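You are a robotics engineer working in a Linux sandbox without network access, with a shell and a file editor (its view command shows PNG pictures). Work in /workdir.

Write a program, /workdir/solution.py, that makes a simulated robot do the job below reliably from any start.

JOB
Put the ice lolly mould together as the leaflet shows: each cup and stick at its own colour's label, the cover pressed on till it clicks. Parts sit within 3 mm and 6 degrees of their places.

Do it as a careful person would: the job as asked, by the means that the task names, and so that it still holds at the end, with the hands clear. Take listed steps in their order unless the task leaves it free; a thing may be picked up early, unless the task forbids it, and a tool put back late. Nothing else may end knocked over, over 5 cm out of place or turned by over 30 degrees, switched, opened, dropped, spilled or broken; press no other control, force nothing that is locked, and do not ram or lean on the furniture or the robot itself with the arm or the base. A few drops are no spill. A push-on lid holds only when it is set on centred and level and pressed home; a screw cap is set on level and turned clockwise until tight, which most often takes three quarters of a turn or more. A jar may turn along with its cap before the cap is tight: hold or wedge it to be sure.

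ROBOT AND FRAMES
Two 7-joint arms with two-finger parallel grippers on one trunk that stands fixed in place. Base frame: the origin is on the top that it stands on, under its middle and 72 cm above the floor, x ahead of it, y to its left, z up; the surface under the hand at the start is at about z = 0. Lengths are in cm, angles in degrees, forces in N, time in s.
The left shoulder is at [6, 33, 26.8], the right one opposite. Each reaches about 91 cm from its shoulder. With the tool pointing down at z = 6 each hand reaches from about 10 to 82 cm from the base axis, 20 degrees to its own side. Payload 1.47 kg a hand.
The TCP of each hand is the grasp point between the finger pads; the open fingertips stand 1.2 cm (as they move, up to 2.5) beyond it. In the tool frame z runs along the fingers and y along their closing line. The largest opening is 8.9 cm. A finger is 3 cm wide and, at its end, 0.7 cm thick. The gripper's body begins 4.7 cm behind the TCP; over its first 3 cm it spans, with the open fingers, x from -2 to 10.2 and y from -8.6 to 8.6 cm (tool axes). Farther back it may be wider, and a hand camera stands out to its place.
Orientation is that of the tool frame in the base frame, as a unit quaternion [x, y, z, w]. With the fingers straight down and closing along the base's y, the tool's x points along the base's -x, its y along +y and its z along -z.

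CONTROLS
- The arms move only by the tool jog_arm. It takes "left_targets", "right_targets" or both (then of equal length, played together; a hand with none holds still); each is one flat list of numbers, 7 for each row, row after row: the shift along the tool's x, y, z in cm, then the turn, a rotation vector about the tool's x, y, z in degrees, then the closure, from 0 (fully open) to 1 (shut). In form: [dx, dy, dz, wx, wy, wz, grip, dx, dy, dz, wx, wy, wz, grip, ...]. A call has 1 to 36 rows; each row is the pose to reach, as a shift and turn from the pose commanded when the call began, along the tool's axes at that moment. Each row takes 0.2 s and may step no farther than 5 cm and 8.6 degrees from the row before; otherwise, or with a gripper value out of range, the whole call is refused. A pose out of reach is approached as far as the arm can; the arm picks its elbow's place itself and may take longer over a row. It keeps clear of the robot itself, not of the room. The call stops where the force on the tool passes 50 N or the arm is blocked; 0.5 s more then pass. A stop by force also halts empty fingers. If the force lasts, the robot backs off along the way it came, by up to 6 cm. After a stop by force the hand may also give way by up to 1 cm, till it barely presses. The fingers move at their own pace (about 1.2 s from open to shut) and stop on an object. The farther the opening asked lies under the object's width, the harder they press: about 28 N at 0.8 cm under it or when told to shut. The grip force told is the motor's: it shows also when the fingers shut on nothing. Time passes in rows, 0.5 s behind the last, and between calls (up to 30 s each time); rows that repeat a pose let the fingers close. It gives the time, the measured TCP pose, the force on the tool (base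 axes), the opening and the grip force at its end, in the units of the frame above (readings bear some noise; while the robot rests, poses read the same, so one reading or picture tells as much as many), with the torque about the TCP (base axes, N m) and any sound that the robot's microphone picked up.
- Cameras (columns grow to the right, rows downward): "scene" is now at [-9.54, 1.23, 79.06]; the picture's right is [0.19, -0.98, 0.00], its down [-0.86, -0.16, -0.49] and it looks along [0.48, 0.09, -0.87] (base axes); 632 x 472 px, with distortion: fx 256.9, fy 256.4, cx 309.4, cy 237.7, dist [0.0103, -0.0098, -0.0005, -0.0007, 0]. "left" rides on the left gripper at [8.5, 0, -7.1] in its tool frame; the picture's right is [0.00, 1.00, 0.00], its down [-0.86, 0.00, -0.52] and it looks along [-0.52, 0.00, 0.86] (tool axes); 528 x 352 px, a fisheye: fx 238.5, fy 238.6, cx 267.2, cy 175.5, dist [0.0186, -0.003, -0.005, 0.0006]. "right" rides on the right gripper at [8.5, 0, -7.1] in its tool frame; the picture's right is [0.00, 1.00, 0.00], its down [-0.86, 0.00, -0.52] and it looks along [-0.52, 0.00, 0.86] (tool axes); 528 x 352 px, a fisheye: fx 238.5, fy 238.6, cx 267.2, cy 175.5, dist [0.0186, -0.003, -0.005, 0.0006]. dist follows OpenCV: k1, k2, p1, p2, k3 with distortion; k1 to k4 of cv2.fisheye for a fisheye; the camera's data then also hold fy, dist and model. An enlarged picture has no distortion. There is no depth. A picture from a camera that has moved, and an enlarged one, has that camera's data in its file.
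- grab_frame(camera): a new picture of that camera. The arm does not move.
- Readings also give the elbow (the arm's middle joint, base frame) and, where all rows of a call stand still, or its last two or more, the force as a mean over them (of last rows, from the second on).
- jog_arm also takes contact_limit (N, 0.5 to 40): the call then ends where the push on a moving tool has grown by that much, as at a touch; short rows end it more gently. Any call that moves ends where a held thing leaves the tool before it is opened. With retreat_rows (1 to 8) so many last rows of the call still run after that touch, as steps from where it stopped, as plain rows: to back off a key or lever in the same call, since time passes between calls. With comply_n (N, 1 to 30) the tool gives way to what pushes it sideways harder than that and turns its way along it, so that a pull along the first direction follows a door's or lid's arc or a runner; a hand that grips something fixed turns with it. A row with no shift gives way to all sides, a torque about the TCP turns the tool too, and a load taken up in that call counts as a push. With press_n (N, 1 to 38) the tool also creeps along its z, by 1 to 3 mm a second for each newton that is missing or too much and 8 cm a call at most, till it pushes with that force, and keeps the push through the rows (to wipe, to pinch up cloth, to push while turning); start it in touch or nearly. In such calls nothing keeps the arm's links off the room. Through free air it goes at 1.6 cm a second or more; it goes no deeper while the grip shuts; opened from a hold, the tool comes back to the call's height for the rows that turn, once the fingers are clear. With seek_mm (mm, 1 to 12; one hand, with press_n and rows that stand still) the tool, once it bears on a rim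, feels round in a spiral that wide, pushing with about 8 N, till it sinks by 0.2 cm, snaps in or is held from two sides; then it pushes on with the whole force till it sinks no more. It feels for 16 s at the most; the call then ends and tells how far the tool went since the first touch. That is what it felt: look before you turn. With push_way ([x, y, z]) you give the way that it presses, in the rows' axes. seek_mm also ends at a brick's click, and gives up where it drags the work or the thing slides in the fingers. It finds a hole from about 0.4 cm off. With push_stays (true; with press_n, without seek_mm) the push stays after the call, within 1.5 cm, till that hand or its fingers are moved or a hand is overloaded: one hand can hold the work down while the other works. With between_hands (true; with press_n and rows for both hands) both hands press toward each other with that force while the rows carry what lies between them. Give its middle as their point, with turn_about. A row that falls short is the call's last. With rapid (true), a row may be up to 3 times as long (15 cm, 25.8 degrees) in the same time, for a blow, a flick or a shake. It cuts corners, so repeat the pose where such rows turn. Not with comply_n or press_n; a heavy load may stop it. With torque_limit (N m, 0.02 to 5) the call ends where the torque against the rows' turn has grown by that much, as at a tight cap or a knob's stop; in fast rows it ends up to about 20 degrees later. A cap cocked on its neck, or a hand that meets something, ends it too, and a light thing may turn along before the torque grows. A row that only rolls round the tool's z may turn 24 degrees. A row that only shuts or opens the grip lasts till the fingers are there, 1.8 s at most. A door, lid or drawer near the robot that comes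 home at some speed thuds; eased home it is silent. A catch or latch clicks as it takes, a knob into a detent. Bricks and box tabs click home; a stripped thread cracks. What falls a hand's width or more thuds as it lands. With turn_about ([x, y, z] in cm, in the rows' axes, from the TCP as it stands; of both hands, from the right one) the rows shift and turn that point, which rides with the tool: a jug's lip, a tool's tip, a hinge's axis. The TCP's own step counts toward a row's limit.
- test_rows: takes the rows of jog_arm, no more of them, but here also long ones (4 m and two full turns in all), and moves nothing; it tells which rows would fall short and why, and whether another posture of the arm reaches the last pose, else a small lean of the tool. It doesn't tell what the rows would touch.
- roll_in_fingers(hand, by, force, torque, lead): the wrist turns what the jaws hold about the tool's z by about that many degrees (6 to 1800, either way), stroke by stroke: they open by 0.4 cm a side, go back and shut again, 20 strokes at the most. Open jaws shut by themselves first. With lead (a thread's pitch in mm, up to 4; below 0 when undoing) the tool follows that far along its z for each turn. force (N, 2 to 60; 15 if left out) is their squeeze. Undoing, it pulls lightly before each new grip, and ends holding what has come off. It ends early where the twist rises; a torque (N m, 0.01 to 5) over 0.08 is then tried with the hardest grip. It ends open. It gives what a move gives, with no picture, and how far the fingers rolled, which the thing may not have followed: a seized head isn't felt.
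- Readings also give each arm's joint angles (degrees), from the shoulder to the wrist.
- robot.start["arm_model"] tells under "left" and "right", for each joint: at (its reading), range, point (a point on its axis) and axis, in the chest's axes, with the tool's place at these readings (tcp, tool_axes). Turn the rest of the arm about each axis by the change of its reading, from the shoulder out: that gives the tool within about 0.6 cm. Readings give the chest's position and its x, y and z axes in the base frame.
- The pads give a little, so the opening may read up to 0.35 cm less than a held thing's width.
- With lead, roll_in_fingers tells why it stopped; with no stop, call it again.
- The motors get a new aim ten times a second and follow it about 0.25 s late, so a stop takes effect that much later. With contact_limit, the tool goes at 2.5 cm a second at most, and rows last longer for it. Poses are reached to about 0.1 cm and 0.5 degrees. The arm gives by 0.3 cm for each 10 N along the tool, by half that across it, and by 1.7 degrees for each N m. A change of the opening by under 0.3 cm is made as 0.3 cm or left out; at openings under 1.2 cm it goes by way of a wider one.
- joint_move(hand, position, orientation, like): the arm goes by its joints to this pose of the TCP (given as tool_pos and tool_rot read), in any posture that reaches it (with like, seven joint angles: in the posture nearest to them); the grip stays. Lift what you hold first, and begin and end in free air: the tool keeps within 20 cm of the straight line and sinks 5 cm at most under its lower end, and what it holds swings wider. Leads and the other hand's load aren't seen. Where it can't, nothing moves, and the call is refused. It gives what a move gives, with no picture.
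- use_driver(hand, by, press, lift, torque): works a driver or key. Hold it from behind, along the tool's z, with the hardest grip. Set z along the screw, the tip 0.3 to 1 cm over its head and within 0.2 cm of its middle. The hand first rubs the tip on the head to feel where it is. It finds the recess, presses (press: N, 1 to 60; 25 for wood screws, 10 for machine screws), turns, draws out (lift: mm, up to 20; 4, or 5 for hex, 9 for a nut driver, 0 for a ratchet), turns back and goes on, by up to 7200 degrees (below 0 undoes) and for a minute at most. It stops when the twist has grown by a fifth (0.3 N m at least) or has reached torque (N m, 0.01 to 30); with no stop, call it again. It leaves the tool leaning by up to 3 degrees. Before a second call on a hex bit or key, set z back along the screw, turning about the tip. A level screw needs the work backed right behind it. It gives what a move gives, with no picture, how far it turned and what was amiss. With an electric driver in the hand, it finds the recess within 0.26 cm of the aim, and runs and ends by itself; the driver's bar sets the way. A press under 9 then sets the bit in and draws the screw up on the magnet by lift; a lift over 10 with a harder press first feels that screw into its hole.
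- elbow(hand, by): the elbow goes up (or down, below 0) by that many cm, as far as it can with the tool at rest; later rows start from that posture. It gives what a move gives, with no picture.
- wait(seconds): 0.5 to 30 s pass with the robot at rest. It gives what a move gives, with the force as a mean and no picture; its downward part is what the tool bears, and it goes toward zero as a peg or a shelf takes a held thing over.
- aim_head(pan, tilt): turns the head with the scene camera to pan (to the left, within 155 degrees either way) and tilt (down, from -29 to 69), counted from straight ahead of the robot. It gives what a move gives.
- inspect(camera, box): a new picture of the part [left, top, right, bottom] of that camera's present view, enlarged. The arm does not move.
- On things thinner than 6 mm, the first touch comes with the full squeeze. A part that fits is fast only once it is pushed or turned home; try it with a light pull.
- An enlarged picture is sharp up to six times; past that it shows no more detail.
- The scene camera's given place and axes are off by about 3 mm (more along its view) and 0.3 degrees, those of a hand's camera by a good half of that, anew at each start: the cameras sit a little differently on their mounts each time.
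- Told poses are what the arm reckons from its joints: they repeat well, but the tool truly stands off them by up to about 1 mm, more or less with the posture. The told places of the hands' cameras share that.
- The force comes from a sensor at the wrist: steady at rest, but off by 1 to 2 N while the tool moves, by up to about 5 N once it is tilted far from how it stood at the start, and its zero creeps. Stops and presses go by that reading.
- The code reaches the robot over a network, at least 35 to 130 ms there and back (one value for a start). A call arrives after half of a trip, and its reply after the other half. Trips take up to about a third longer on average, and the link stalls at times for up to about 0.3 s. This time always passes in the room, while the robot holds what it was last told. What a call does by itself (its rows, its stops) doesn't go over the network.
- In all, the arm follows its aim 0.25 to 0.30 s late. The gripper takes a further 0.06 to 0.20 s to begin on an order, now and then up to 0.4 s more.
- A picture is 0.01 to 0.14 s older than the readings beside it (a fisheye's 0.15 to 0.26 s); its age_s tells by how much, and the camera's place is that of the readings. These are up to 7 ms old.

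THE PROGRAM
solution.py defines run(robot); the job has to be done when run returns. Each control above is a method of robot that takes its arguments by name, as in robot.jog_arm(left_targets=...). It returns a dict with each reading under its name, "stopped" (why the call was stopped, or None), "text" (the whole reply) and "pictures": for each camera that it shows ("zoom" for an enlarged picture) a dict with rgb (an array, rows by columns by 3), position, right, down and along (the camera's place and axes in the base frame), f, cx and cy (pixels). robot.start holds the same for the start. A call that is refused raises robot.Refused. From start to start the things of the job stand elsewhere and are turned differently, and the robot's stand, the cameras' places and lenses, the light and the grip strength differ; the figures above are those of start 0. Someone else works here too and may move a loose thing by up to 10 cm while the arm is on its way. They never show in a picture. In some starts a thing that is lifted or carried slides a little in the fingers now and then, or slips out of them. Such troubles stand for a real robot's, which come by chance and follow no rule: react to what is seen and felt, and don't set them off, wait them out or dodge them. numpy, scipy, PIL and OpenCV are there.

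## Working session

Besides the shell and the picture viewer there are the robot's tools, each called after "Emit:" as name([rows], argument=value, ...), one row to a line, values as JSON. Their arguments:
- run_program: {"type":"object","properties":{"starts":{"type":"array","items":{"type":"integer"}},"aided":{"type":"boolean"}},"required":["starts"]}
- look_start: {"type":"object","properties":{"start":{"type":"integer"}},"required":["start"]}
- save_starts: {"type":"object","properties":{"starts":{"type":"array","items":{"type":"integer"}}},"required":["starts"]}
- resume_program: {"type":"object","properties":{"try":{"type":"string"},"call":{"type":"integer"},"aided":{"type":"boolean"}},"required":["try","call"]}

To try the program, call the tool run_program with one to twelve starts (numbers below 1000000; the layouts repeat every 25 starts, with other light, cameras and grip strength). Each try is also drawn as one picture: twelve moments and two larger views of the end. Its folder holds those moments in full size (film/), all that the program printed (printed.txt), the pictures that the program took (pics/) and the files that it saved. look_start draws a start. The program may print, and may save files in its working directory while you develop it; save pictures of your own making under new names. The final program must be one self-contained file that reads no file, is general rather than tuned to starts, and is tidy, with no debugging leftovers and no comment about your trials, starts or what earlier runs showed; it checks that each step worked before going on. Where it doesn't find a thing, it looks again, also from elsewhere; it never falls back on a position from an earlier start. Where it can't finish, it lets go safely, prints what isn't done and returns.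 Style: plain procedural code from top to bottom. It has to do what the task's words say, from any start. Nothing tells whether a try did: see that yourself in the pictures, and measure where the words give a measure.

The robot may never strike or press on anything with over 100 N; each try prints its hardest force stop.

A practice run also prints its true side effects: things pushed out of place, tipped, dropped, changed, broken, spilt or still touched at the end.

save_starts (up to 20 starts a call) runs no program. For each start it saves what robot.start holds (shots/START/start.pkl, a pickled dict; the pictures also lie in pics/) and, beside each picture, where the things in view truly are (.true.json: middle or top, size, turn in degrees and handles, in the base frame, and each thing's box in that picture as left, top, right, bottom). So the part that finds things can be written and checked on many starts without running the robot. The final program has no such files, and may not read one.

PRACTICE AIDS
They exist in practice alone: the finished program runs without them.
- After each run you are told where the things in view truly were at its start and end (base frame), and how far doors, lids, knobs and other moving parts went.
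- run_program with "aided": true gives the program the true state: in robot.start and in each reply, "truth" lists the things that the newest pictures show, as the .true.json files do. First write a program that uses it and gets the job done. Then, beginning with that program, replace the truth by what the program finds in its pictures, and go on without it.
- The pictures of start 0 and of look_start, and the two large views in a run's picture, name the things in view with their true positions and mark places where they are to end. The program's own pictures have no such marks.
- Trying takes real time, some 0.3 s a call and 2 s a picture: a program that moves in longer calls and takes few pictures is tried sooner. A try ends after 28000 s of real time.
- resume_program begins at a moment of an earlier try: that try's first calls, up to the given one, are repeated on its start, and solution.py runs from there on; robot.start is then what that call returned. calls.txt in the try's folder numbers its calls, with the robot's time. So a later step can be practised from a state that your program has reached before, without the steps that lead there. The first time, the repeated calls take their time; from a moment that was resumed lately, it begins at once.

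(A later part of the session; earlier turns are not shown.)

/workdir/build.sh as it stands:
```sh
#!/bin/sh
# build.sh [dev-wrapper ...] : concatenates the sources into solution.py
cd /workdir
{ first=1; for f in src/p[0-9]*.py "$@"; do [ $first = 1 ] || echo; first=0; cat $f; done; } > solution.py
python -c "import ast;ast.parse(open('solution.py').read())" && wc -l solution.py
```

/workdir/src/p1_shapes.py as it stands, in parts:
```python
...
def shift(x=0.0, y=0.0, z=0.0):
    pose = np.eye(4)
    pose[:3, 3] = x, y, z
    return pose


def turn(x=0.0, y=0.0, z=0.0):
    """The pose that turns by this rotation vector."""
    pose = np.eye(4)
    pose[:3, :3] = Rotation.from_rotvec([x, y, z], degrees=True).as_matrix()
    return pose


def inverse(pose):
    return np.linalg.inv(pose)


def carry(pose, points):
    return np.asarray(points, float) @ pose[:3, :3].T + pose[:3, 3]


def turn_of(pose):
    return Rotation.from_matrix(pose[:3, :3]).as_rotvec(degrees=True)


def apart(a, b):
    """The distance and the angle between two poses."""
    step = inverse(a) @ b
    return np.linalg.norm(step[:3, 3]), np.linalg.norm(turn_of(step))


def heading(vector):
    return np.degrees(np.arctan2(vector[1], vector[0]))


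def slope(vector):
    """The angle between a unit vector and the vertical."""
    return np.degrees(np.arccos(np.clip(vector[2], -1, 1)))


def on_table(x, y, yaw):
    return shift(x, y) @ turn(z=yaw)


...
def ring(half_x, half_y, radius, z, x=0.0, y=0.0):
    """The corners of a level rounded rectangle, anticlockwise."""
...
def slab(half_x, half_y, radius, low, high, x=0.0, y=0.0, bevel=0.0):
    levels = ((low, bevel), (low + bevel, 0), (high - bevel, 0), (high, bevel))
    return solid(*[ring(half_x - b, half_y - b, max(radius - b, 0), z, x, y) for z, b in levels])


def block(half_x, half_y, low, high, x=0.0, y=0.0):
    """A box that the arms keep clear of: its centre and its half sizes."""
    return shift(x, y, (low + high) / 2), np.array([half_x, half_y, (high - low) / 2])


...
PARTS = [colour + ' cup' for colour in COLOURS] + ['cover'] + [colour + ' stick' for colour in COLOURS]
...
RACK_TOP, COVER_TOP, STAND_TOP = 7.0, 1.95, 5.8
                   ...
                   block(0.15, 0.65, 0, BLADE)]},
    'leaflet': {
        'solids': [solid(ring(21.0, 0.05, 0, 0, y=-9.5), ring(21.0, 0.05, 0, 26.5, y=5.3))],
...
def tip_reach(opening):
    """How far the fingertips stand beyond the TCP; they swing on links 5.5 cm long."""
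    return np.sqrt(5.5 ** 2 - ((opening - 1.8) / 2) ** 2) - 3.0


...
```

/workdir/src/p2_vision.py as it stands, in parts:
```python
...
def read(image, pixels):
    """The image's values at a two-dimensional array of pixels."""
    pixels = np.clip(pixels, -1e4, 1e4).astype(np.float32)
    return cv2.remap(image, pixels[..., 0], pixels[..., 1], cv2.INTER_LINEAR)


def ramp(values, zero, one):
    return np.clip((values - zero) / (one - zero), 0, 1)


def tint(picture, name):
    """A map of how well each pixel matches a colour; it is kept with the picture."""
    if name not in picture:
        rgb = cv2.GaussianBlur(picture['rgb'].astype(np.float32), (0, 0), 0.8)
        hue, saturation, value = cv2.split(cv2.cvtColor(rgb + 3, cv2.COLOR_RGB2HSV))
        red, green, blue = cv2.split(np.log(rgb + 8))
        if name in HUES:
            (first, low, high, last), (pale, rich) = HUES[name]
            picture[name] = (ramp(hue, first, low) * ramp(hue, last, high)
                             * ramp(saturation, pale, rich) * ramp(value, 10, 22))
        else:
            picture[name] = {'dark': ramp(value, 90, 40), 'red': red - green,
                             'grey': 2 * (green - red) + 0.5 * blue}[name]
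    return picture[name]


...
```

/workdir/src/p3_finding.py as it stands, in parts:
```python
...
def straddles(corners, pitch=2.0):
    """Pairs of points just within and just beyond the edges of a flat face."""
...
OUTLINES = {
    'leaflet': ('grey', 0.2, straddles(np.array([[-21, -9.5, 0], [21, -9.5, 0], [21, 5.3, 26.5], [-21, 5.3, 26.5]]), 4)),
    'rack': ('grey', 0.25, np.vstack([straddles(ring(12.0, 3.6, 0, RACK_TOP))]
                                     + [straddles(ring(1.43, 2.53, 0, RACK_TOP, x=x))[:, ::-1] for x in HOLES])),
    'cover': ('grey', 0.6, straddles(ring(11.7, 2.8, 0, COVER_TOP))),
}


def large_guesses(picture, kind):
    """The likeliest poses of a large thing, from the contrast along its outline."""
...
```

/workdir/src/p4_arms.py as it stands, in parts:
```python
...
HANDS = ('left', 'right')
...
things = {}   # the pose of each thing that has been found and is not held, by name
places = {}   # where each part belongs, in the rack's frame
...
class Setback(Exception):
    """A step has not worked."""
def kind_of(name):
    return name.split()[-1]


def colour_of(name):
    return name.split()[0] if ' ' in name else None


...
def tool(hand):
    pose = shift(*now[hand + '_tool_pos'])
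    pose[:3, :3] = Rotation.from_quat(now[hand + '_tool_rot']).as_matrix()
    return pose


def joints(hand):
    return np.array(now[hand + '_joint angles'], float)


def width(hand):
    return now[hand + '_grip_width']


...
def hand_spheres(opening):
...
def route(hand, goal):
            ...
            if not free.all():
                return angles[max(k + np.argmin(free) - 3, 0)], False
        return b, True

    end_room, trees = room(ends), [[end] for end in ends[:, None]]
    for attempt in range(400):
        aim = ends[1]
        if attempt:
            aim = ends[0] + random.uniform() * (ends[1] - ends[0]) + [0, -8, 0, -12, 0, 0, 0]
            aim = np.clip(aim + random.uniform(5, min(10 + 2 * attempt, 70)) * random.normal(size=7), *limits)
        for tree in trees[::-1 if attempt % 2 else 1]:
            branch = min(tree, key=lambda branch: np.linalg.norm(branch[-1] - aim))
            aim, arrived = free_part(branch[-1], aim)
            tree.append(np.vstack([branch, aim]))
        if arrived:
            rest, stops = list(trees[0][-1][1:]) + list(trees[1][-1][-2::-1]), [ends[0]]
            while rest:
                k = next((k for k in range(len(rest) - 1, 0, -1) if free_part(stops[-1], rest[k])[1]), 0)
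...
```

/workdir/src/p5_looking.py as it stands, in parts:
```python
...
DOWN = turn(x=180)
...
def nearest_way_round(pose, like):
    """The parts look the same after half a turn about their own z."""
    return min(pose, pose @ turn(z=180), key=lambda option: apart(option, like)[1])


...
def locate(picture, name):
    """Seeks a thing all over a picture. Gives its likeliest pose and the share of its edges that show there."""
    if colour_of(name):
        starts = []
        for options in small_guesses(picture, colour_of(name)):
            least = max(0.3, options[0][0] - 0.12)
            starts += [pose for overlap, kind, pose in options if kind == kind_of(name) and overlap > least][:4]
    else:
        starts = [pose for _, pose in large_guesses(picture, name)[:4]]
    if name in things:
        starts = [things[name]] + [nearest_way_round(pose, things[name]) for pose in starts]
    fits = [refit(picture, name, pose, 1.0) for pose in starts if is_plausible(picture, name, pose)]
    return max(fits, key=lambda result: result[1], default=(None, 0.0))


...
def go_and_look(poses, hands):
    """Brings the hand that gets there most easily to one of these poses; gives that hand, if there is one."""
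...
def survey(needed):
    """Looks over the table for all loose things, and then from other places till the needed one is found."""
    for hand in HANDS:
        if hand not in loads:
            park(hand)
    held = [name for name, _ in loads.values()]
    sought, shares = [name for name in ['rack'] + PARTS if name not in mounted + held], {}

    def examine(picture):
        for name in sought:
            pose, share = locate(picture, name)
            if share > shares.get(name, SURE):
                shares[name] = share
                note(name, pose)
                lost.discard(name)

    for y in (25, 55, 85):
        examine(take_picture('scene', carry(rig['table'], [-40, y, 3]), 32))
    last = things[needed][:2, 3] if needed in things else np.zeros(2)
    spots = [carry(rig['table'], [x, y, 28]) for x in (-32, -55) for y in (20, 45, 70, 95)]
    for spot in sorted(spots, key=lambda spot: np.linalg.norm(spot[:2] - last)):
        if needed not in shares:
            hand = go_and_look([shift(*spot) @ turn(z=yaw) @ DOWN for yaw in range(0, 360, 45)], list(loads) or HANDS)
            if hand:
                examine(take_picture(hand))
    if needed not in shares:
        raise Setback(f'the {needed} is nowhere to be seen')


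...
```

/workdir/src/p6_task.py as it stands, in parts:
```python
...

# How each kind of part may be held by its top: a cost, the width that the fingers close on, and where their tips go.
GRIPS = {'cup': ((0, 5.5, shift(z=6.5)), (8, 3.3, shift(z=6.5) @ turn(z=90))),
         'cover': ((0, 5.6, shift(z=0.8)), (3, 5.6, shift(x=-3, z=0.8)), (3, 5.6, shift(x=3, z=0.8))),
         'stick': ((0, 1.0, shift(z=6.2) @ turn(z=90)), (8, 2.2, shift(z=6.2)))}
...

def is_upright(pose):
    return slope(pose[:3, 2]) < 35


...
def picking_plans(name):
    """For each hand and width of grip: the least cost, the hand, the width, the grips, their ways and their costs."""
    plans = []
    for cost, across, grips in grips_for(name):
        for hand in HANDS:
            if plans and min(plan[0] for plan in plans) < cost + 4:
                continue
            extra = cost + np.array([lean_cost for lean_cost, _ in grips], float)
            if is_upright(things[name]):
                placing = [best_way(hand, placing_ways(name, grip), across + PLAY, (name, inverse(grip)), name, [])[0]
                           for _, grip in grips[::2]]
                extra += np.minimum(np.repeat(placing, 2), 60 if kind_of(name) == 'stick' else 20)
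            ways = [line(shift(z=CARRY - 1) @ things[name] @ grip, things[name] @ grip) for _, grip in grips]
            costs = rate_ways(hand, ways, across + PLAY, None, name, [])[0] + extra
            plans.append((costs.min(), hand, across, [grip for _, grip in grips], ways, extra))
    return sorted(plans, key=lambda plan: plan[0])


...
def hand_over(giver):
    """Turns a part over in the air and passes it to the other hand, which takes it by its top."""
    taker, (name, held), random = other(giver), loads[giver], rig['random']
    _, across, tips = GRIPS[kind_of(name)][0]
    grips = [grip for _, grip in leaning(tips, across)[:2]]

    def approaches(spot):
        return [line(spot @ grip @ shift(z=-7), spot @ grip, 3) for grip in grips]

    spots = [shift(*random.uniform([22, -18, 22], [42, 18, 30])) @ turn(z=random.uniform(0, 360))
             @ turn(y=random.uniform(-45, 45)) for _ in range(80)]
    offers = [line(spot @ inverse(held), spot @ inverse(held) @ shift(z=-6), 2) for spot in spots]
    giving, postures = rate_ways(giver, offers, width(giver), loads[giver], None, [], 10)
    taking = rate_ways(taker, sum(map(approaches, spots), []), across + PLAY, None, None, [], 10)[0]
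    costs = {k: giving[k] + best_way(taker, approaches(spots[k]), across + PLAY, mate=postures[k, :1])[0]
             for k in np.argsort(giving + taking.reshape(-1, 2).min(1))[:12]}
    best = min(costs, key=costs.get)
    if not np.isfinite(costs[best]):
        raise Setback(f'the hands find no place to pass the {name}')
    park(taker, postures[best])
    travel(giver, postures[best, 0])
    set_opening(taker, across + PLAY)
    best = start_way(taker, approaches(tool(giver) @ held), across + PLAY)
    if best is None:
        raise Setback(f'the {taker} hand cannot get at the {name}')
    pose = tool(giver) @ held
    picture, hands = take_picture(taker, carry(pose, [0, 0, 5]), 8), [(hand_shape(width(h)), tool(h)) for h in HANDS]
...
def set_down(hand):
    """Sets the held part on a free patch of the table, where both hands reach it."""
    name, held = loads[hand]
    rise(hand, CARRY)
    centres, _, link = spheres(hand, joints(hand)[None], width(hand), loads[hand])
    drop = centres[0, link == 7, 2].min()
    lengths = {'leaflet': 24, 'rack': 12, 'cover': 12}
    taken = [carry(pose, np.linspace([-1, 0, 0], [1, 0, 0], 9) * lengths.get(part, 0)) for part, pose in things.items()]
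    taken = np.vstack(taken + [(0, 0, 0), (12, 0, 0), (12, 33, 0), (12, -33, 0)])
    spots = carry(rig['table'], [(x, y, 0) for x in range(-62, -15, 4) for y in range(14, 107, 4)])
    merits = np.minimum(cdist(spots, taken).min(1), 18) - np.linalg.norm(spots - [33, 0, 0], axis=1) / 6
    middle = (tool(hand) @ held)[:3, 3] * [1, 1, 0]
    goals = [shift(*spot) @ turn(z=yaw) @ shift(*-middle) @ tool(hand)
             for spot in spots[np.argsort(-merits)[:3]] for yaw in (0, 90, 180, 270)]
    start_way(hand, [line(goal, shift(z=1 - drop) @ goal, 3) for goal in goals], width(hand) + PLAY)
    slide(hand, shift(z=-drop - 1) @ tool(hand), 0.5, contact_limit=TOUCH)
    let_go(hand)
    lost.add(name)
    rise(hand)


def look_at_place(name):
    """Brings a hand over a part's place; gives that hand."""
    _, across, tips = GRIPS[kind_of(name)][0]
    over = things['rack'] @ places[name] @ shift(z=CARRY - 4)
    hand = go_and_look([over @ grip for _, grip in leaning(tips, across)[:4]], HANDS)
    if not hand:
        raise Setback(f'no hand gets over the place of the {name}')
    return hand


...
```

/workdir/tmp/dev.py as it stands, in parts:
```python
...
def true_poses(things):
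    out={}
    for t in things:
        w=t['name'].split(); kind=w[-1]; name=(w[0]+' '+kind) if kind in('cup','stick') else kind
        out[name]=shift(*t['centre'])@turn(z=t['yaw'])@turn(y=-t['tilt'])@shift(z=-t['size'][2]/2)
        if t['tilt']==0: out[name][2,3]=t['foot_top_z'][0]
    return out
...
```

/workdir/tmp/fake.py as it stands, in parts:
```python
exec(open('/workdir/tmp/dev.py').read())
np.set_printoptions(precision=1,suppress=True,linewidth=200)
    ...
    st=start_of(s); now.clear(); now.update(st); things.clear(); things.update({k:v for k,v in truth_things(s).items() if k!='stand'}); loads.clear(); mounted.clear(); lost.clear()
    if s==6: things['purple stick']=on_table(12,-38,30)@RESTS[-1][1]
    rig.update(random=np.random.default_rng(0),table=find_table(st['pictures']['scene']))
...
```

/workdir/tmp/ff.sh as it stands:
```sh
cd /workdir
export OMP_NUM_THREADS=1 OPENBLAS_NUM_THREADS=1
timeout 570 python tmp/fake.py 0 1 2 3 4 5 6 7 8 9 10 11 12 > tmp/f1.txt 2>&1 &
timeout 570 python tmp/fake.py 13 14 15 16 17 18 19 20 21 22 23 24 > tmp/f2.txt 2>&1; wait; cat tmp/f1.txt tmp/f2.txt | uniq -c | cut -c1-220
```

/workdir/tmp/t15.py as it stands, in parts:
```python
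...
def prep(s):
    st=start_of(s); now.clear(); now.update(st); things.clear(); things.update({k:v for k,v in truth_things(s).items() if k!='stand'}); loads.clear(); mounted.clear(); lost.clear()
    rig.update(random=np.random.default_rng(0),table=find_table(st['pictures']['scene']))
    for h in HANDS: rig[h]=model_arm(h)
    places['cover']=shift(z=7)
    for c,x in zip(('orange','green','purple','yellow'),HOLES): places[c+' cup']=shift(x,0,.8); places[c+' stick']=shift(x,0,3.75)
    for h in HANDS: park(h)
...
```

View /workdir/shots/8/pics/000_scene.png

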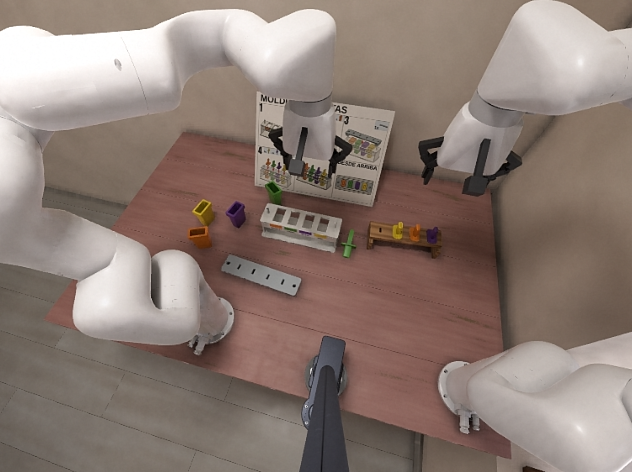

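```bash
cd /workdir; python - <<'E'
p='src/p6_task.py'; s=open(p).read()
a=s.index('# How each kind'); b=s.index('def is_upright(')
s=s[:a]+'''# How each kind of part may be held by its top: a cost, the width that the fingers close on, and the point between them.
TOP_GRIPS = {'cup': ((0, 5.5, shift(z=7.5)), (8, 3.3, shift(z=7.5) @ turn(z=90))),
             'cover': ((0, 5.6, shift(z=1.8)), (3, 5.6, shift(x=-3, z=1.8)), (3, 5.6, shift(x=3, z=1.8))),
             'stick': ((0, 1.0, shift(z=7.2) @ turn(z=90)), (8, 2.2, shift(z=7.2)))}
# How it may be held when it lies: a cost, its widths along its own x and y, and the point between the fingers.
SIDE_GRIPS = {'cup': ((0, (2.45, 4.45), (0, 0, 2.4)), (8, (3.3, 5.5), (0, 0, 6.9))),
              'cover': ((0, (5.6, 5.6), (6, 0, 1.5)), (0, (5.6, 5.6), (-6, 0, 1.5))),
              'stick': ((0, (0.3, 1.3), (0, 0, 2.5)), (4, (0.3, 1.3), (0, 0, 1.3)), (8, (1.0, 2.2), (0, 0, 7.6)))}
# The height of a part's foot while it is carried, and just before it goes into its place.
CARRY, HOVER = 14.5, {'cup': 9.0, 'cover': 10.6, 'stick': 10.0}
PLAY, TOUCH = 2.0, 3.0


def leaning(point, across, spare=1.0):
    """Grips round a point, upright or leaning and either way round, that reach at most `spare` below it; with costs."""
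    grips = []
    for cost, lean in ((0, 0), (4, -20), (7, 15), (10, 40)):
        depth = min((spare - 1.3 * abs(np.sin(np.radians(lean)))) / np.cos(np.radians(lean)), 1.3)
        if depth > 0.5 or not lean:
            grips += [(cost, point @ turn(z=flip) @ DOWN @ turn(y=lean) @ shift(z=depth - tip_reach(across)))
                      for flip in (0, 180)]
    return grips


def usual_grips(name):
    _, across, point = TOP_GRIPS[kind_of(name)][0]
    return across, [grip for _, grip in leaning(point, across)[:2]]


def grips_for(name):
    """The ways to pick a part up as it now rests, as (cost, width, grips with their own costs)."""
    pose, kind = things[name], kind_of(name)
    if is_upright(pose):
        return [(cost, across, leaning(point, across)) for cost, across, point in TOP_GRIPS[kind]]
    axis, options = int(abs(pose[2, 1]) < 0.5), []
    for cost, widths, point in SIDE_GRIPS[kind]:
        point = shift(*carry(pose, point)) @ turn(z=heading(pose[:3, axis]) + 90)
        options.append((cost, widths[axis], leaning(inverse(pose) @ point, widths[axis], point[2, 3] - 0.3)))
    return options


def leaves_top_free(name, grip, across):
    """Whether the other hand could take a part by its top while it is held in this grip."""
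    top_width, top_grips = usual_grips(name)
    giver, taker = hand_spheres(across + PLAY), hand_spheres(top_width + PLAY)
    return any((cdist(carry(grip, giver[:, :3]), carry(top, taker[:, :3])) - giver[:, 3:] - taker[:, 3]).min() > 0.6
               for top in top_grips)


'''+s[b:]
s=s.replace("""                extra += np.minimum(np.repeat(placing, 2), 60 if kind_of(name) == 'stick' else 20)
""","""                extra += np.minimum(np.repeat(placing, 2), 60 if kind_of(name) == 'stick' else 20)
            else:
                extra += [0 if leaves_top_free(name, grip, across) else 20 for _, grip in grips]
""")
s=s.replace("""    _, across, tips = GRIPS[kind_of(name)][0]
    grips = [grip for _, grip in leaning(tips, across)[:2]]
""","""    across, grips = usual_grips(name)
""")
s=s.replace("""        raise Setback(f'the hands find no place to pass the {name}')""","""        set_down(giver)
        raise Setback(f'the {name} has to be gripped anew to pass it on')""")
s=s.replace("""    _, across, tips = GRIPS[kind_of(name)][0]
    over = things['rack'] @ places[name] @ shift(z=CARRY - 4)
    hand = go_and_look([over @ grip for _, grip in leaning(tips, across)[:4]], HANDS)
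""","""    over = things['rack'] @ places[name] @ shift(z=CARRY - 4)
    hand = go_and_look([over @ grip for grip in usual_grips(name)[1]], HANDS)
""")
open(p,'w').write(s)
p='src/p4_arms.py'; s=open(p).read()
s=s.replace("aim = ends[0] + random.uniform() * (ends[1] - ends[0]) + [0, -8, 0, -12, 0, 0, 0]","aim = ends[0] + random.uniform(size=7 if attempt % 3 == 0 else 1) * (ends[1] - ends[0])")
s=s.replace("aim = np.clip(aim + random.uniform(5, min(10 + 2 * attempt, 70)) * random.normal(size=7), *limits)","aim = np.clip(aim + random.uniform(3, min(10 + attempt, 60)) * random.normal(size=7), *limits)")
open(p,'w').write(s)
p='tmp/fake.py'; s=open(p).read()
s=s.replace("GRIPS[","TOP_GRIPS[").replace("on_table(12,-38,30)","things['rack']@on_table(32,22,30)")
open(p,'w').write(s)
E
sh tmp/ff.sh
```

```text
      1 0 left left yellowC:l0 purpleC:l0 greenC:l0 orangeC:l0 cover:l0 yellowS:l0 purpleS:l20 greenS:l0/1.3 greenS:r16 orangeS:r0 125 16
      1 1 left left yellowC:l0 purpleC:l0 greenC:l0 orangeC:l0 cover:l0 yellowS:l0 purpleS:r0/1.3 purpleS:l18 greenS:l0 orangeS:l0 125 15
      1 2 left left yellowC:l0 purpleC:l0 greenC:l0 orangeC:l20 cover:l0 yellowS:l0 purpleS:r0 greenS:r0/1.3 greenS:l27 orangeS:l0 129 15
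      1 3 left left yellowC:l0 purpleC:l0 greenC:l0 orangeC:l0 cover:l0 yellowS:l0 purpleS:l0 greenS:l0 orangeS:l0 114 14
      1 4 left left yellowC:l0 purpleC:l0 greenC:l0 orangeC:l20 cover:l0 yellowS:l0 purpleS:l0 greenS:l0 orangeS:l0 113 14
      3    long route right 4
      1 Trying again: the left arm finds no free way.
      1    long route right 4
      1 5 right right yellowC:l0 purpleC:l0 greenC:l0 orangeC:l0 cover:l0 yellowS:l0 purpleS:l0/1.3 purpleS:r5 greenS:r0 orangeS:l0 145 25
      1    long route right 5
      1    long route right 8
      1    long route right 7
      1 6 left left yellowC:l0 purpleC:l0 greenC:l0 orangeC:l0 cover:r0 yellowS:r0 purpleS:r20/1.3 purpleS:l32 greenS:l0 orangeS:l0 146 25
      1 7 left left yellowC:l0 purpleC:l0 greenC:l0 orangeC:l0 cover:l0 yellowS:l0 purpleS:l0/1.3 purpleS:r27 greenS:r0 orangeS:r0 121 16
      9 Trying again: neither hand can get at the green stick.
      1    FAIL green stick neither hand can get at the green stick
      1 8 left left yellowC:l0 purpleC:l0 greenC:l0 orangeC:l0 cover:l20 yellowS:l0 purpleS:l0 orangeS:l0 105 25
      2    long route right 4
      1 9 left left yellowC:l0 purpleC:l0 greenC:l0 orangeC:l20 cover:l0 yellowS:r0 purpleS:r0/1.3 purpleS:l32 greenS:r0 orangeS:r0 135 17
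      1 10 left left yellowC:l0 purpleC:l0 greenC:l0 orangeC:l0 cover:l0 yellowS:l0 purpleS:l0 greenS:l0 orangeS:l0 115 14
      1    long route right 4
      1    long route right 5
      1 11 left left yellowC:l0 purpleC:l0 greenC:l0 orangeC:l0 cover:l0 yellowS:l0 purpleS:r0/1.3 purpleS:l11 greenS:l0 orangeS:l0 133 14
      1 12 left left yellowC:l0 purpleC:l0 greenC:l0 orangeC:l20 cover:l0 yellowS:l0 purpleS:r0 greenS:r0 orangeS:r0 115 14
      1 Trying again: the yellow cup has to be gripped anew to reach its place.
      1    slide not ok left [[64.7 52.9 -0.5 37.5  0.4 89.7 27.5]] [ 35.4 -28.8  23.2]
      1 13 left left yellowC:l20/3.3 yellowC:l0 purpleC:l0 greenC:l0 orangeC:l0 cover:l0 yellowS:l0 purpleS:r0/1.3 purpleS:l13 greenS:l0 orangeS:r0 144 17
      1 14 left left yellowC:l0 purpleC:l0 greenC:l0 orangeC:l0 cover:l0 yellowS:r0 purpleS:r0 greenS:r0 orangeS:r0 116 13
      1    long route right 5
      1    long route right 4
      1 15 left left yellowC:l0 purpleC:l0 greenC:l0 orangeC:l0 cover:r0 yellowS:r0 purpleS:l0 greenS:l0 orangeS:l0 133 17
      1    slide not ok left [[68.4 58.8  2.  35.7 -1.7 85.6 78.6]] [ 31.  -32.5  17.8]
      1 16 left left yellowC:l0 purpleC:l0 greenC:l0 orangeC:l0 cover:l0 yellowS:l0 purpleS:l0/1.3 purpleS:r43 greenS:r0 orangeS:r0 123 15
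      1 17 left left yellowC:l0 purpleC:l0 greenC:l0 orangeC:l0 cover:l0 yellowS:l0 purpleS:r0/1.3 purpleS:l8 greenS:l0 orangeS:l0 125 14
      1 18 left left yellowC:l0 purpleC:l20 greenC:l0 orangeC:l0 cover:l0 yellowS:l0 purpleS:l0 greenS:l0 orangeS:l0 113 15
      1 19 left left yellowC:l0 purpleC:l0 greenC:l0 orangeC:l0 cover:l0 yellowS:r0 purpleS:r0/1.3 purpleS:l17 greenS:l0 orangeS:l0/1.3 orangeS:r44 133 15
      1    long route right 4
      1 20 left left yellowC:l0 purpleC:l0 greenC:l0 orangeC:l0 cover:l0 yellowS:r0 purpleS:r0/1.3 purpleS:l20 greenS:l0 orangeS:r0 133 15
      1 21 left left yellowC:l0 purpleC:l0 greenC:l0 orangeC:l0 cover:l0 yellowS:l0 purpleS:r0/1.3 purpleS:l25 greenS:l0 orangeS:l0 129 14
      1 22 left left yellowC:l0 purpleC:l0 greenC:l0 orangeC:l0 cover:l0 yellowS:r0 purpleS:r0 greenS:r0 orangeS:l0/1.3 orangeS:r23 131 15
      1 23 left left yellowC:l0 purpleC:l0 greenC:l0 orangeC:l0 cover:l0 yellowS:l0 purpleS:l0/1.3 purpleS:r31 greenS:r0 orangeS:l0 124 14
      1 24 left left yellowC:l0 purpleC:l0 greenC:l0 orangeC:l0 cover:l0 yellowS:l0 purpleS:r0/1.3 purpleS:l42 greenS:l0 orangeS:l0 127 14
```

```bash
cd /workdir; cat > tmp/t17.py <<'E'
exec(open('/workdir/tmp/t15.py').read().split("def why")[0])
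prep(8); n='green stick'; p=things[n]
for m in PARTS:
    if m!=n and 'stick' not in m: things[m]=things['rack']@places[m]
for _,across,grips in grips_for(n):
  for play in (2,1.2):
    for c,g in grips:
        out=[]
        for dz in (0,2,4.5,9):
            sp=hand_spheres(across+play); P=carry(shift(z=dz)@p@g,sp[:,:3]); best=(round((P[:,2]-sp[:,3]).min(),1),'table')
            for m,pose in things.items():
                if m==n: continue
                for centre,half in SHAPES[kind_of(m)]['blocks']:
                    b=np.abs(carry(inverse(pose@centre),P))-half
                    d=(np.linalg.norm(np.maximum(b,0),axis=1)+np.minimum(b.max(1),0)-sp[:,3]); best=min(best,(round(d.min(),1),m+str(d.argmin())))
            out.append(best)
        if c>=7: print(across,play,c,(p@g)[:3,2],[(float(a),b) for a,b in out])
print(hand_spheres(3.3)[12:19])
E
python tmp/t17.py | cut -c1-260
```

```text
1.3 2 7 [-0.3  0.  -1. ] [(-2.0, 'cover15'), (-2.0, 'cover15'), (-0.2, 'cover14'), (1.8, 'cover0')]
1.3 2 7 [ 0.3 -0.  -1. ] [(-2.0, 'cover34'), (-2.0, 'cover34'), (-0.2, 'cover33'), (1.8, 'cover19')]
1.3 2 10 [-0.6  0.  -0.8] [(-1.4, 'rack15'), (-0.8, 'rack15'), (-0.4, 'cover14'), (1.7, 'cover0')]
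1.3 2 10 [ 0.6 -0.  -0.8] [(-2.8, 'rack34'), (-2.5, 'cover34'), (-0.5, 'cover34'), (1.7, 'cover19')]
1.3 1.2 7 [-0.3  0.  -1. ] [(-2.1, 'rack15'), (-2.0, 'cover15'), (0.1, 'cover14'), (2.1, 'cover0')]
1.3 1.2 7 [ 0.3 -0.  -1. ] [(-2.1, 'rack34'), (-2.0, 'cover34'), (0.1, 'cover33'), (2.1, 'cover19')]
1.3 1.2 10 [-0.6  0.  -0.8] [(-1.4, 'rack15'), (-0.9, 'rack15'), (-0.0, 'cover14'), (2.0, 'cover0')]
1.3 1.2 10 [ 0.6 -0.  -0.8] [(-2.4, 'rack34'), (-2.1, 'cover34'), (-0.5, 'cover34'), (2.0, 'cover19')]
1.3 2 7 [-0.3  0.  -1. ] [(-1.7, 'rack15'), (-1.3, 'cover15'), (-0.0, 'cover14'), (1.9, 'cover0')]
1.3 2 7 [ 0.3 -0.  -1. ] [(-2.3, 'cover34'), (-1.7, 'cover34'), (-0.0, 'cover33'), (1.9, 'cover19')]
1.3 2 10 [-0.6  0.  -0.8] [(-0.6, 'rack14'), (-0.6, 'rack14'), (0.3, 'cover14'), (1.8, 'cover0')]
1.3 2 10 [ 0.6 -0.  -0.8] [(-2.7, 'rack34'), (-2.5, 'cover34'), (-0.4, 'cover33'), (1.8, 'cover19')]
1.3 1.2 7 [-0.3  0.  -1. ] [(-1.8, 'rack15'), (-1.3, 'cover15'), (0.3, 'cover14'), (2.3, 'cover0')]
1.3 1.2 7 [ 0.3 -0.  -1. ] [(-2.1, 'cover34'), (-1.7, 'cover34'), (0.2, 'cover33'), (2.3, 'cover19')]
1.3 1.2 10 [-0.6  0.  -0.8] [(-0.3, 'rack15'), (-0.2, 'rack14'), (0.5, 'cover14'), (2.1, 'cover0')]
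1.3 1.2 10 [ 0.6 -0.  -0.8] [(-2.4, 'rack34'), (-2.1, 'cover34'), (-0.3, 'rack34'), (2.1, 'cover19')]
[[  0.    2.5   0.9   0.7]
 [  0.    2.5  -0.3   0.7]
 [  0.    3.   -2.    1.4]
 [  0.    4.4  -3.9   2. ]
 [  0.    4.4  -6.8   2.2]
 [  0.    1.7  -6.8   3.1]
 [  0.    1.3 -10.    3.7]]
```

```bash
cd /workdir; python - <<'E'
p='src/p6_task.py'; s=open(p).read()
s=s.replace("""    for cost, lean in ((0, 0), (4, -20), (7, 15), (10, 40)):
        depth = min((spare - 1.3 * abs(np.sin(np.radians(lean)))) / np.cos(np.radians(lean)), 1.3)
        if depth > 0.5 or not lean:
            grips += [(cost, point @ turn(z=flip) @ DOWN @ turn(y=lean) @ shift(z=depth - tip_reach(across)))
                      for flip in (0, 180)]
""","""    for cost, lean, aside in ((0, 0, 0), (4, -20, 0), (7, 15, 0), (12, 45, 1)):
        depth = min((spare - (1.3 - aside) * abs(np.sin(np.radians(lean)))) / np.cos(np.radians(lean)), 1.3)
        if depth > 0.5 or not lean:
            grips += [(cost, point @ turn(z=flip) @ DOWN @ turn(y=lean) @ shift(aside, 0, depth - tip_reach(across)))
                      for flip in (0, 180)]
""")
s=s.replace("(4, (0.3, 1.3), (0, 0, 1.3)), (8, (1.0, 2.2), (0, 0, 7.6)))}","(8, (1.0, 2.2), (0, 0, 7.2)))}")
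s=s.replace("lengths = {'leaflet': 24, 'rack': 12, 'cover': 12}","lengths = {'leaflet': 24, 'rack': 12, 'cover': 12, 'wood stand': 10}")
open(p,'w').write(s)
p='src/p1_shapes.py'; s=open(p).read()
s=s.replace("    'leaflet': {","""    'stand': {
        'solids': [slab(10.5, 2.8, 0, 4.6, STAND_TOP)]
        + [slab(0.6, 2.6, 0, 0, 4.6, x=x) for x in (-9.9, 9.9)]
        + [slab(0.6, 4.0, 0, 0, 1.2, x=x) for x in (-9.9, 9.9)],
        'loops': [],
        'blocks': [block(10.5, 2.8, 0, STAND_TOP)] + [block(0.6, 4.0, 0, 1.2, x=x) for x in (-9.9, 9.9)]},
    'leaflet': {""")
open(p,'w').write(s)
p='src/p3_finding.py'; s=open(p).read()
s=s.replace("""COVER_TOP))),
}""","""COVER_TOP))),
    'stand': ('wood', 0.7, straddles(ring(10.5, 2.8, 0, STAND_TOP))),
}""")
open(p,'w').write(s)
p='src/p2_vision.py'; s=open(p).read()
s=s.replace("0.5 * blue}[name]","0.5 * blue, 'wood': ramp(green - blue, 0.3, 0.5)}[name]")
open(p,'w').write(s)
p='src/p5_looking.py'; s=open(p).read()
s=s.replace("""    if colour_of(name):
        starts = []""","""    if kind_of(name) in OUTLINES:
        starts = [pose for _, pose in large_guesses(picture, kind_of(name))[:4]]
    else:
        starts = []""")
s=s.replace("""    else:
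        starts = [pose for _, pose in large_guesses(picture, name)[:4]]
""","")
s=s.replace("for name in ['rack'] + PARTS if name","for name in ['rack', *PARTS, 'wood stand'] if name")
open(p,'w').write(s)
p='tmp/dev.py'; s=open(p).read()
s=s.replace("if kind in('cup','stick') else kind","if kind in('cup','stick') else 'wood stand' if kind=='stand' else kind")
open(p,'w').write(s)
E
sh tmp/ff.sh
```

```text
      1 0 left left yellowC:l0 purpleC:l0 greenC:l0 orangeC:l0 cover:l0 yellowS:l0 purpleS:l20 greenS:l0/1.3 greenS:r14 orangeS:r0 122 20
      1 1 left left yellowC:l0 purpleC:l0 greenC:l0 orangeC:l0 cover:l0 yellowS:l0 purpleS:r0/1.3 purpleS:l19 greenS:l0 orangeS:l0 130 18
      1 2 left left yellowC:l0 purpleC:l0 greenC:l0 orangeC:l20 cover:l0 yellowS:l0 purpleS:r0 greenS:r0/1.3 greenS:l42 orangeS:l0 128 19
      1 3 left left yellowC:l0 purpleC:l0 greenC:l0 orangeC:l0 cover:l0 yellowS:l0 purpleS:l0 greenS:l0 orangeS:l0 115 17
      1 4 left left yellowC:l0 purpleC:l0 greenC:l0 orangeC:l20 cover:l0 yellowS:l0 purpleS:l0 greenS:l0 orangeS:l0 113 17
      2    long route right 4
      1 5 right right yellowC:l0 purpleC:l0 greenC:l0 orangeC:l0 cover:l0 yellowS:l0 purpleS:l0/1.3 purpleS:r14 greenS:r0 orangeS:r0 135 22
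      1    long route right 4
      1    long route right 6
      1    long route right 4
      1 6 left left yellowC:l0 purpleC:l0 greenC:l0 orangeC:l0 cover:r0 yellowS:r0 purpleS:r20/1.3 purpleS:l24 greenS:l0 orangeS:l0 139 24
      1 7 left left yellowC:l0 purpleC:l0 greenC:l0 orangeC:l0 cover:l0 yellowS:l0 purpleS:l0/1.3 purpleS:r4 greenS:r0 orangeS:r0 119 19
      1 Trying again: the green stick has to be gripped anew to pass it on.
      1    long route left 6
      1 8 left left yellowC:l0 purpleC:l0 greenC:l0 orangeC:l0 cover:l20 yellowS:l0 purpleS:l0 greenS:l45/2.2 greenS:l0/1.3 greenS:r6 orangeS:l0 145 26
      1    long route right 4
      1 9 left left yellowC:l0 purpleC:l0 greenC:l0 orangeC:l20 cover:l0 yellowS:r0 purpleS:r0/1.3F purpleS:l1 greenS:r0 orangeS:r0 134 17
      1 10 left left yellowC:l0 purpleC:l0 greenC:l0 orangeC:l0 cover:l0 yellowS:l0 purpleS:l0 greenS:l0 orangeS:l0 116 17
      2    long route right 4
      1 11 left left yellowC:l0 purpleC:l0 greenC:l0 orangeC:l0 cover:l0 yellowS:l0 purpleS:r0/1.3 purpleS:l3 greenS:l0 orangeS:l0 134 16
      1 12 left left yellowC:l0 purpleC:l0 greenC:l0 orangeC:l20 cover:l0 yellowS:l0 purpleS:r0 greenS:r0 orangeS:r0 115 17
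      1    long route left 5
      1    long route left 4
      1 Trying again: the yellow cup has to be gripped anew to reach its place.
      1    slide not ok left [[64.6 52.9 -0.2 37.5  0.1 89.7 27.5]] [ 35.4 -28.8  23.2]
      1 13 left left yellowC:l20/3.3 yellowC:l0 purpleC:l0 greenC:l0 orangeC:l0 cover:l0 yellowS:l0 purpleS:r0/1.3 purpleS:l32 greenS:l0 orangeS:r0 149 21
      1 14 left left yellowC:l0 purpleC:l0 greenC:l0 orangeC:l0 cover:l0 yellowS:r0 purpleS:r0 greenS:r0 orangeS:r0 116 16
      1    long route right 4
      1 15 left left yellowC:l0 purpleC:l0 greenC:l0 orangeC:l0 cover:r0 yellowS:r0 purpleS:l0 greenS:l0 orangeS:l0 127 20
      1    slide not ok left [[69.5 58.8 -1.  35.7  0.9 85.5 77.8]] [ 31.  -32.5  17.8]
      1 16 left left yellowC:l0 purpleC:l0 greenC:l0 orangeC:l0 cover:l0 yellowS:l0 purpleS:l0/1.3 purpleS:r32 greenS:r0 orangeS:r0 124 17
      1 17 left left yellowC:l0 purpleC:l0 greenC:l0 orangeC:l0 cover:l0 yellowS:l0 purpleS:r0/1.3 purpleS:l1 greenS:l0 orangeS:l0 126 17
      1 18 left left yellowC:l0 purpleC:l20 greenC:l0 orangeC:l0 cover:l0 yellowS:l0 purpleS:l0 greenS:l0 orangeS:l0 114 18
      1 19 left left yellowC:l0 purpleC:l0 greenC:l0 orangeC:l0 cover:l0 yellowS:r0 purpleS:r0/1.3 purpleS:l1 greenS:l0 orangeS:l0/1.3 orangeS:r37 137 18
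      1 20 left left yellowC:l0 purpleC:l0 greenC:l0 orangeC:l0 cover:l0 yellowS:r0 purpleS:r20/1.3F purpleS:l38 greenS:l0 orangeS:r0 127 17
      1 21 left left yellowC:l0 purpleC:l0 greenC:l0 orangeC:l0 cover:l0 yellowS:l0 purpleS:r0/1.3 purpleS:l25 greenS:l0 orangeS:l0 128 17
      1 22 left left yellowC:l0 purpleC:l0 greenC:l0 orangeC:l0 cover:l0 yellowS:r0 purpleS:r0 greenS:r0 orangeS:l0/1.3 orangeS:r0 130 17
      1    long route left 5
      1 23 left left yellowC:l0 purpleC:l0 greenC:l0 orangeC:l0 cover:l0 yellowS:l0 purpleS:l0/1.3 purpleS:r5 greenS:r0 orangeS:r0 128 19
      1 24 left left yellowC:l0 purpleC:l0 greenC:l0 orangeC:l0 cover:l0 yellowS:l0 purpleS:r0/1.3 purpleS:l42 greenS:l0 orangeS:l0 128 16
```

```bash
cd /workdir; df -h . | tail -1; cat > tmp/wrap.py <<'E'

# ================= development wrapper =================
import pickle, time, traceback, builtins
_log = open('log.txt', 'w'); _frames = open('frames.pkl', 'wb'); _S = {'n': 0, 'pic': 0, 'truth': {}, 'last': None}
def _say(*a): builtins.print(*a, file=_log, flush=True)
def print(*a): builtins.print(f"[{_S['n']}]", *a); _say('##', *a)
def _true(items):
    out = {}
    for t in items or []:
        w = t['name'].split(); kind = w[-1]
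        name = (w[0] + ' ' + kind) if kind in ('cup', 'stick') else 'wood stand' if kind == 'stand' else kind
        out[name] = shift(*t['centre']) @ turn(z=t['yaw']) @ turn(y=-t['tilt']) @ shift(z=-t['size'][2] / 2)
        if t['tilt'] == 0: out[name][2, 3] = t['foot_top_z'][0]
    return out
def _d(p): return 'None' if p is None else f'({p[0,3]:.2f} {p[1,3]:.2f} {p[2,3]:.2f} yaw {heading(p[:3,0]):.1f} tilt {slope(p[:3,2]):.1f})'
def _err(name, pose):
    t = _S['truth'].get(name)
    if t is None or pose is None: return ''
    e = (pose @ shift(z=4.2))[:3, 3] - (t @ shift(z=4.2))[:3, 3] if kind_of(name) in ('cup', 'stick') else pose[:3, 3] - t[:3, 3]
    return f'err {e[0]:.2f} {e[1]:.2f} {e[2]:.2f} ang {apart(nearest_way_round(pose, t), t)[1]:.1f} truetilt {slope(t[:3,2]):.0f}'
_call = call
def call(control, **arguments):
    _S['n'] += 1; t0 = time.time(); r = _call(control, **arguments)
    if 'truth' in r and control in ('grab_frame', 'inspect'): _S['truth'] = _true(r['truth'])
    hand = arguments.get('hand') or ('left' if 'left_targets' in arguments else 'right' if 'right_targets' in arguments else None)
    if hand:
        extra = ''
        if control == 'joint_move': extra = f"dq {np.abs(joints(hand) - arguments['like']).max():.0f}"
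        if 'contact_limit' in arguments: extra = 'guarded'
        _say(f"{_S['n']} t{now['time_s']:.0f} {control} {hand} {_d(tool(hand))} w {width(hand)} F {now[hand + '_wrist_force']} q {joints(hand).round().astype(int).tolist()} {extra}",
             (r['stopped'] or '')[:110], [l for l in r['text'].splitlines() if l.startswith('heard')] or '')
    return r
_take = take_picture
def take_picture(camera, centre=None, radius=0.0):
    p = _take(camera, centre, radius); _S['pic'] += 1
    _say(f"{_S['n']} picture #{_S['pic']} {camera} {'zoom' if centre is not None else 'wide'} f {p['f']:.0f}")
    q = {k: v for k, v in p.items() if k != 'rgb'}; q['png'] = cv2.imencode('.png', p['rgb'])[1]
    pickle.dump({'n': _S['n'], 'camera': camera, 'picture': q, 'things': things, 'loads': loads, 'mounted': mounted, 'places': places, 'lost': lost, 'sounds': sounds,
                 'now': {k: v for k, v in now.items() if k not in ('pictures',)}, 'truth': _S['truth'],
                 'rig': {k: v for k, v in rig.items() if k not in ('robot', 'lenses')}}, _frames); _frames.flush()
    return p
_locate = locate
def locate(picture, name):
    t0 = time.time(); _S['in'] = 1; pose, share = _locate(picture, name); _S['in'] = 0
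    if share > 0.3 or name in _S['truth']: _say(f'      locate {name} {_d(pose)} share {share:.2f} {_err(name, pose)} {time.time() - t0:.1f}s')
    return pose, share
_refit = refit
def refit(picture, name, pose, reach):
    new, share = _refit(picture, name, pose, reach)
    if not _S.get('in'): _say(f'      refit {name} {_d(new)} share {share:.2f} moved {apart(new, pose)[0]:.2f} {apart(new, pose)[1]:.1f} {_err(name, new)}')
    return new, share
_fit = fit
def fit(picture, shape, pose, frame, spread, colour=None, others=(), reach=0.6):
    new, share = _fit(picture, shape, pose, frame, spread, colour, others, reach)
    if spread[0] != 3:
        step = inverse(pose) @ new
        _say(f'      fit {colour} {_d(new)} share {share:.2f} step {step[:3,3].round(2)} {turn_of(step).round(1)}', _err(_S.get('name'), new))
    return new, share
def _wrap(fn):
    f = globals()[fn]
    def g(*a):
        if fn == 'mount': _S['name'] = a[0]
        _say(f'--- {fn}', *[x for x in a if isinstance(x, str)]); return f(*a)
    globals()[fn] = g
for _f in ('mount', 'pick_up', 'hand_over', 'put_in', 'set_down', 'survey', 'press_cover', 'check_place', 'find_places', 'check_grip'): _wrap(_f)
_run = run
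def run(robot):
    t0 = time.time(); _S['truth'] = _true(robot.start.get('truth'))
    pickle.dump(robot.start, open('start.pkl', 'wb'))
    try: _run(robot)
    except Exception: print(traceback.format_exc())
    _say('places', {k: v[0, 3] for k, v in places.items()})
    print('mounted', len(mounted), 'pictures', _S['pic'], 'real', round(time.time() - t0), 'sim', now['time_s'])
E
./build.sh tmp/wrap.py
```

```text
/dev/vda        252G  1.6G   80G   2% /
1412 solution.py
```

Emit:
run_program(starts=[0], aided=true)

```text
start 0: the program ran to its end; ended at 398 s after 244 calls; force stops 0; side effects: none; picture: runs/010_start0/film.png
truly, at the start (base frame, cm): ice lolly rack middle [39.6, 9.4, 4.7], turned -15.0 degrees; orange lolly cup middle [30.8, 51.3, 3.8], turned 3.0 degrees; orange lolly stick middle [49.6, -16.6, 5.2], turned -85.0 degrees; green lolly cup middle [35.7, 40.4, 3.8], turned 168.0 degrees; green lolly stick middle [26.2, -8.2, 1.6], turned 28.0 degrees; purple lolly cup middle [26.6, 35.5, 3.8], turned 107.0 degrees; purple lolly stick middle [50.0, -21.6, 5.2], turned -85.0 degrees; yellow lolly cup middle [48.7, 35.9, 3.8], turned 180.0 degrees; yellow lolly stick middle [49.2, -11.6, 5.2], turned -85.0 degrees; lolly mould cover middle [16.4, 15.6, 1.0], turned 89.0 degrees; wooden drying stand middle [49.4, -14.1, 2.9], turned -85.0 degrees; leaflet middle [64.3, 22.3, 13.3], turned -89.0 degrees
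truly, at the end (base frame, cm): ice lolly rack middle [40.8, 9.8, 4.7], turned -17.0 degrees; orange lolly cup middle [34.3, 11.8, 4.6], turned -16.0 degrees; orange lolly stick middle [49.6, -16.6, 5.2], turned -85.0 degrees; green lolly cup middle [38.7, 10.5, 4.6], turned 163.0 degrees; green lolly stick middle [26.2, -8.2, 1.6], turned 28.0 degrees; purple lolly cup middle [43.1, 9.2, 4.6], turned -17.0 degrees; purple lolly stick middle [31.8, -21.6, 1.6], turned 167.0 degrees; yellow lolly cup middle [47.5, 7.8, 4.6], turned 164.0 degrees; yellow lolly stick middle [47.5, 7.7, 8.4], turned -17.0 degrees; lolly mould cover middle [40.8, 9.8, 8.0], turned -17.0 degrees
[163] Trying again: the purple stick stopped 4.5 cm short of its place.
[171] Trying again: the purple stick stopped 4.5 cm short of its place.
[179] Trying again: the purple stick stopped 4.4 cm short of its place.
[187] Trying again: the purple stick stopped 4.4 cm short of its place.
[195] Trying again: the purple stick stopped 4.5 cm short of its place.
[203] Trying again: the purple stick stopped 4.5 cm short of its place.
[211] Trying again: the purple stick stopped 4.5 cm short of its place.
[219] Trying again: the purple stick stopped 4.4 cm short of its place.
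[227] Trying again: the purple stick stopped 4.3 cm short of its place.
[235] Giving up: the purple stick stopped 4.4 cm short of its place. Not in place: purple stick, green stick, orange stick
[244] mounted 6 pictures 57 real 463 sim 397.7
```

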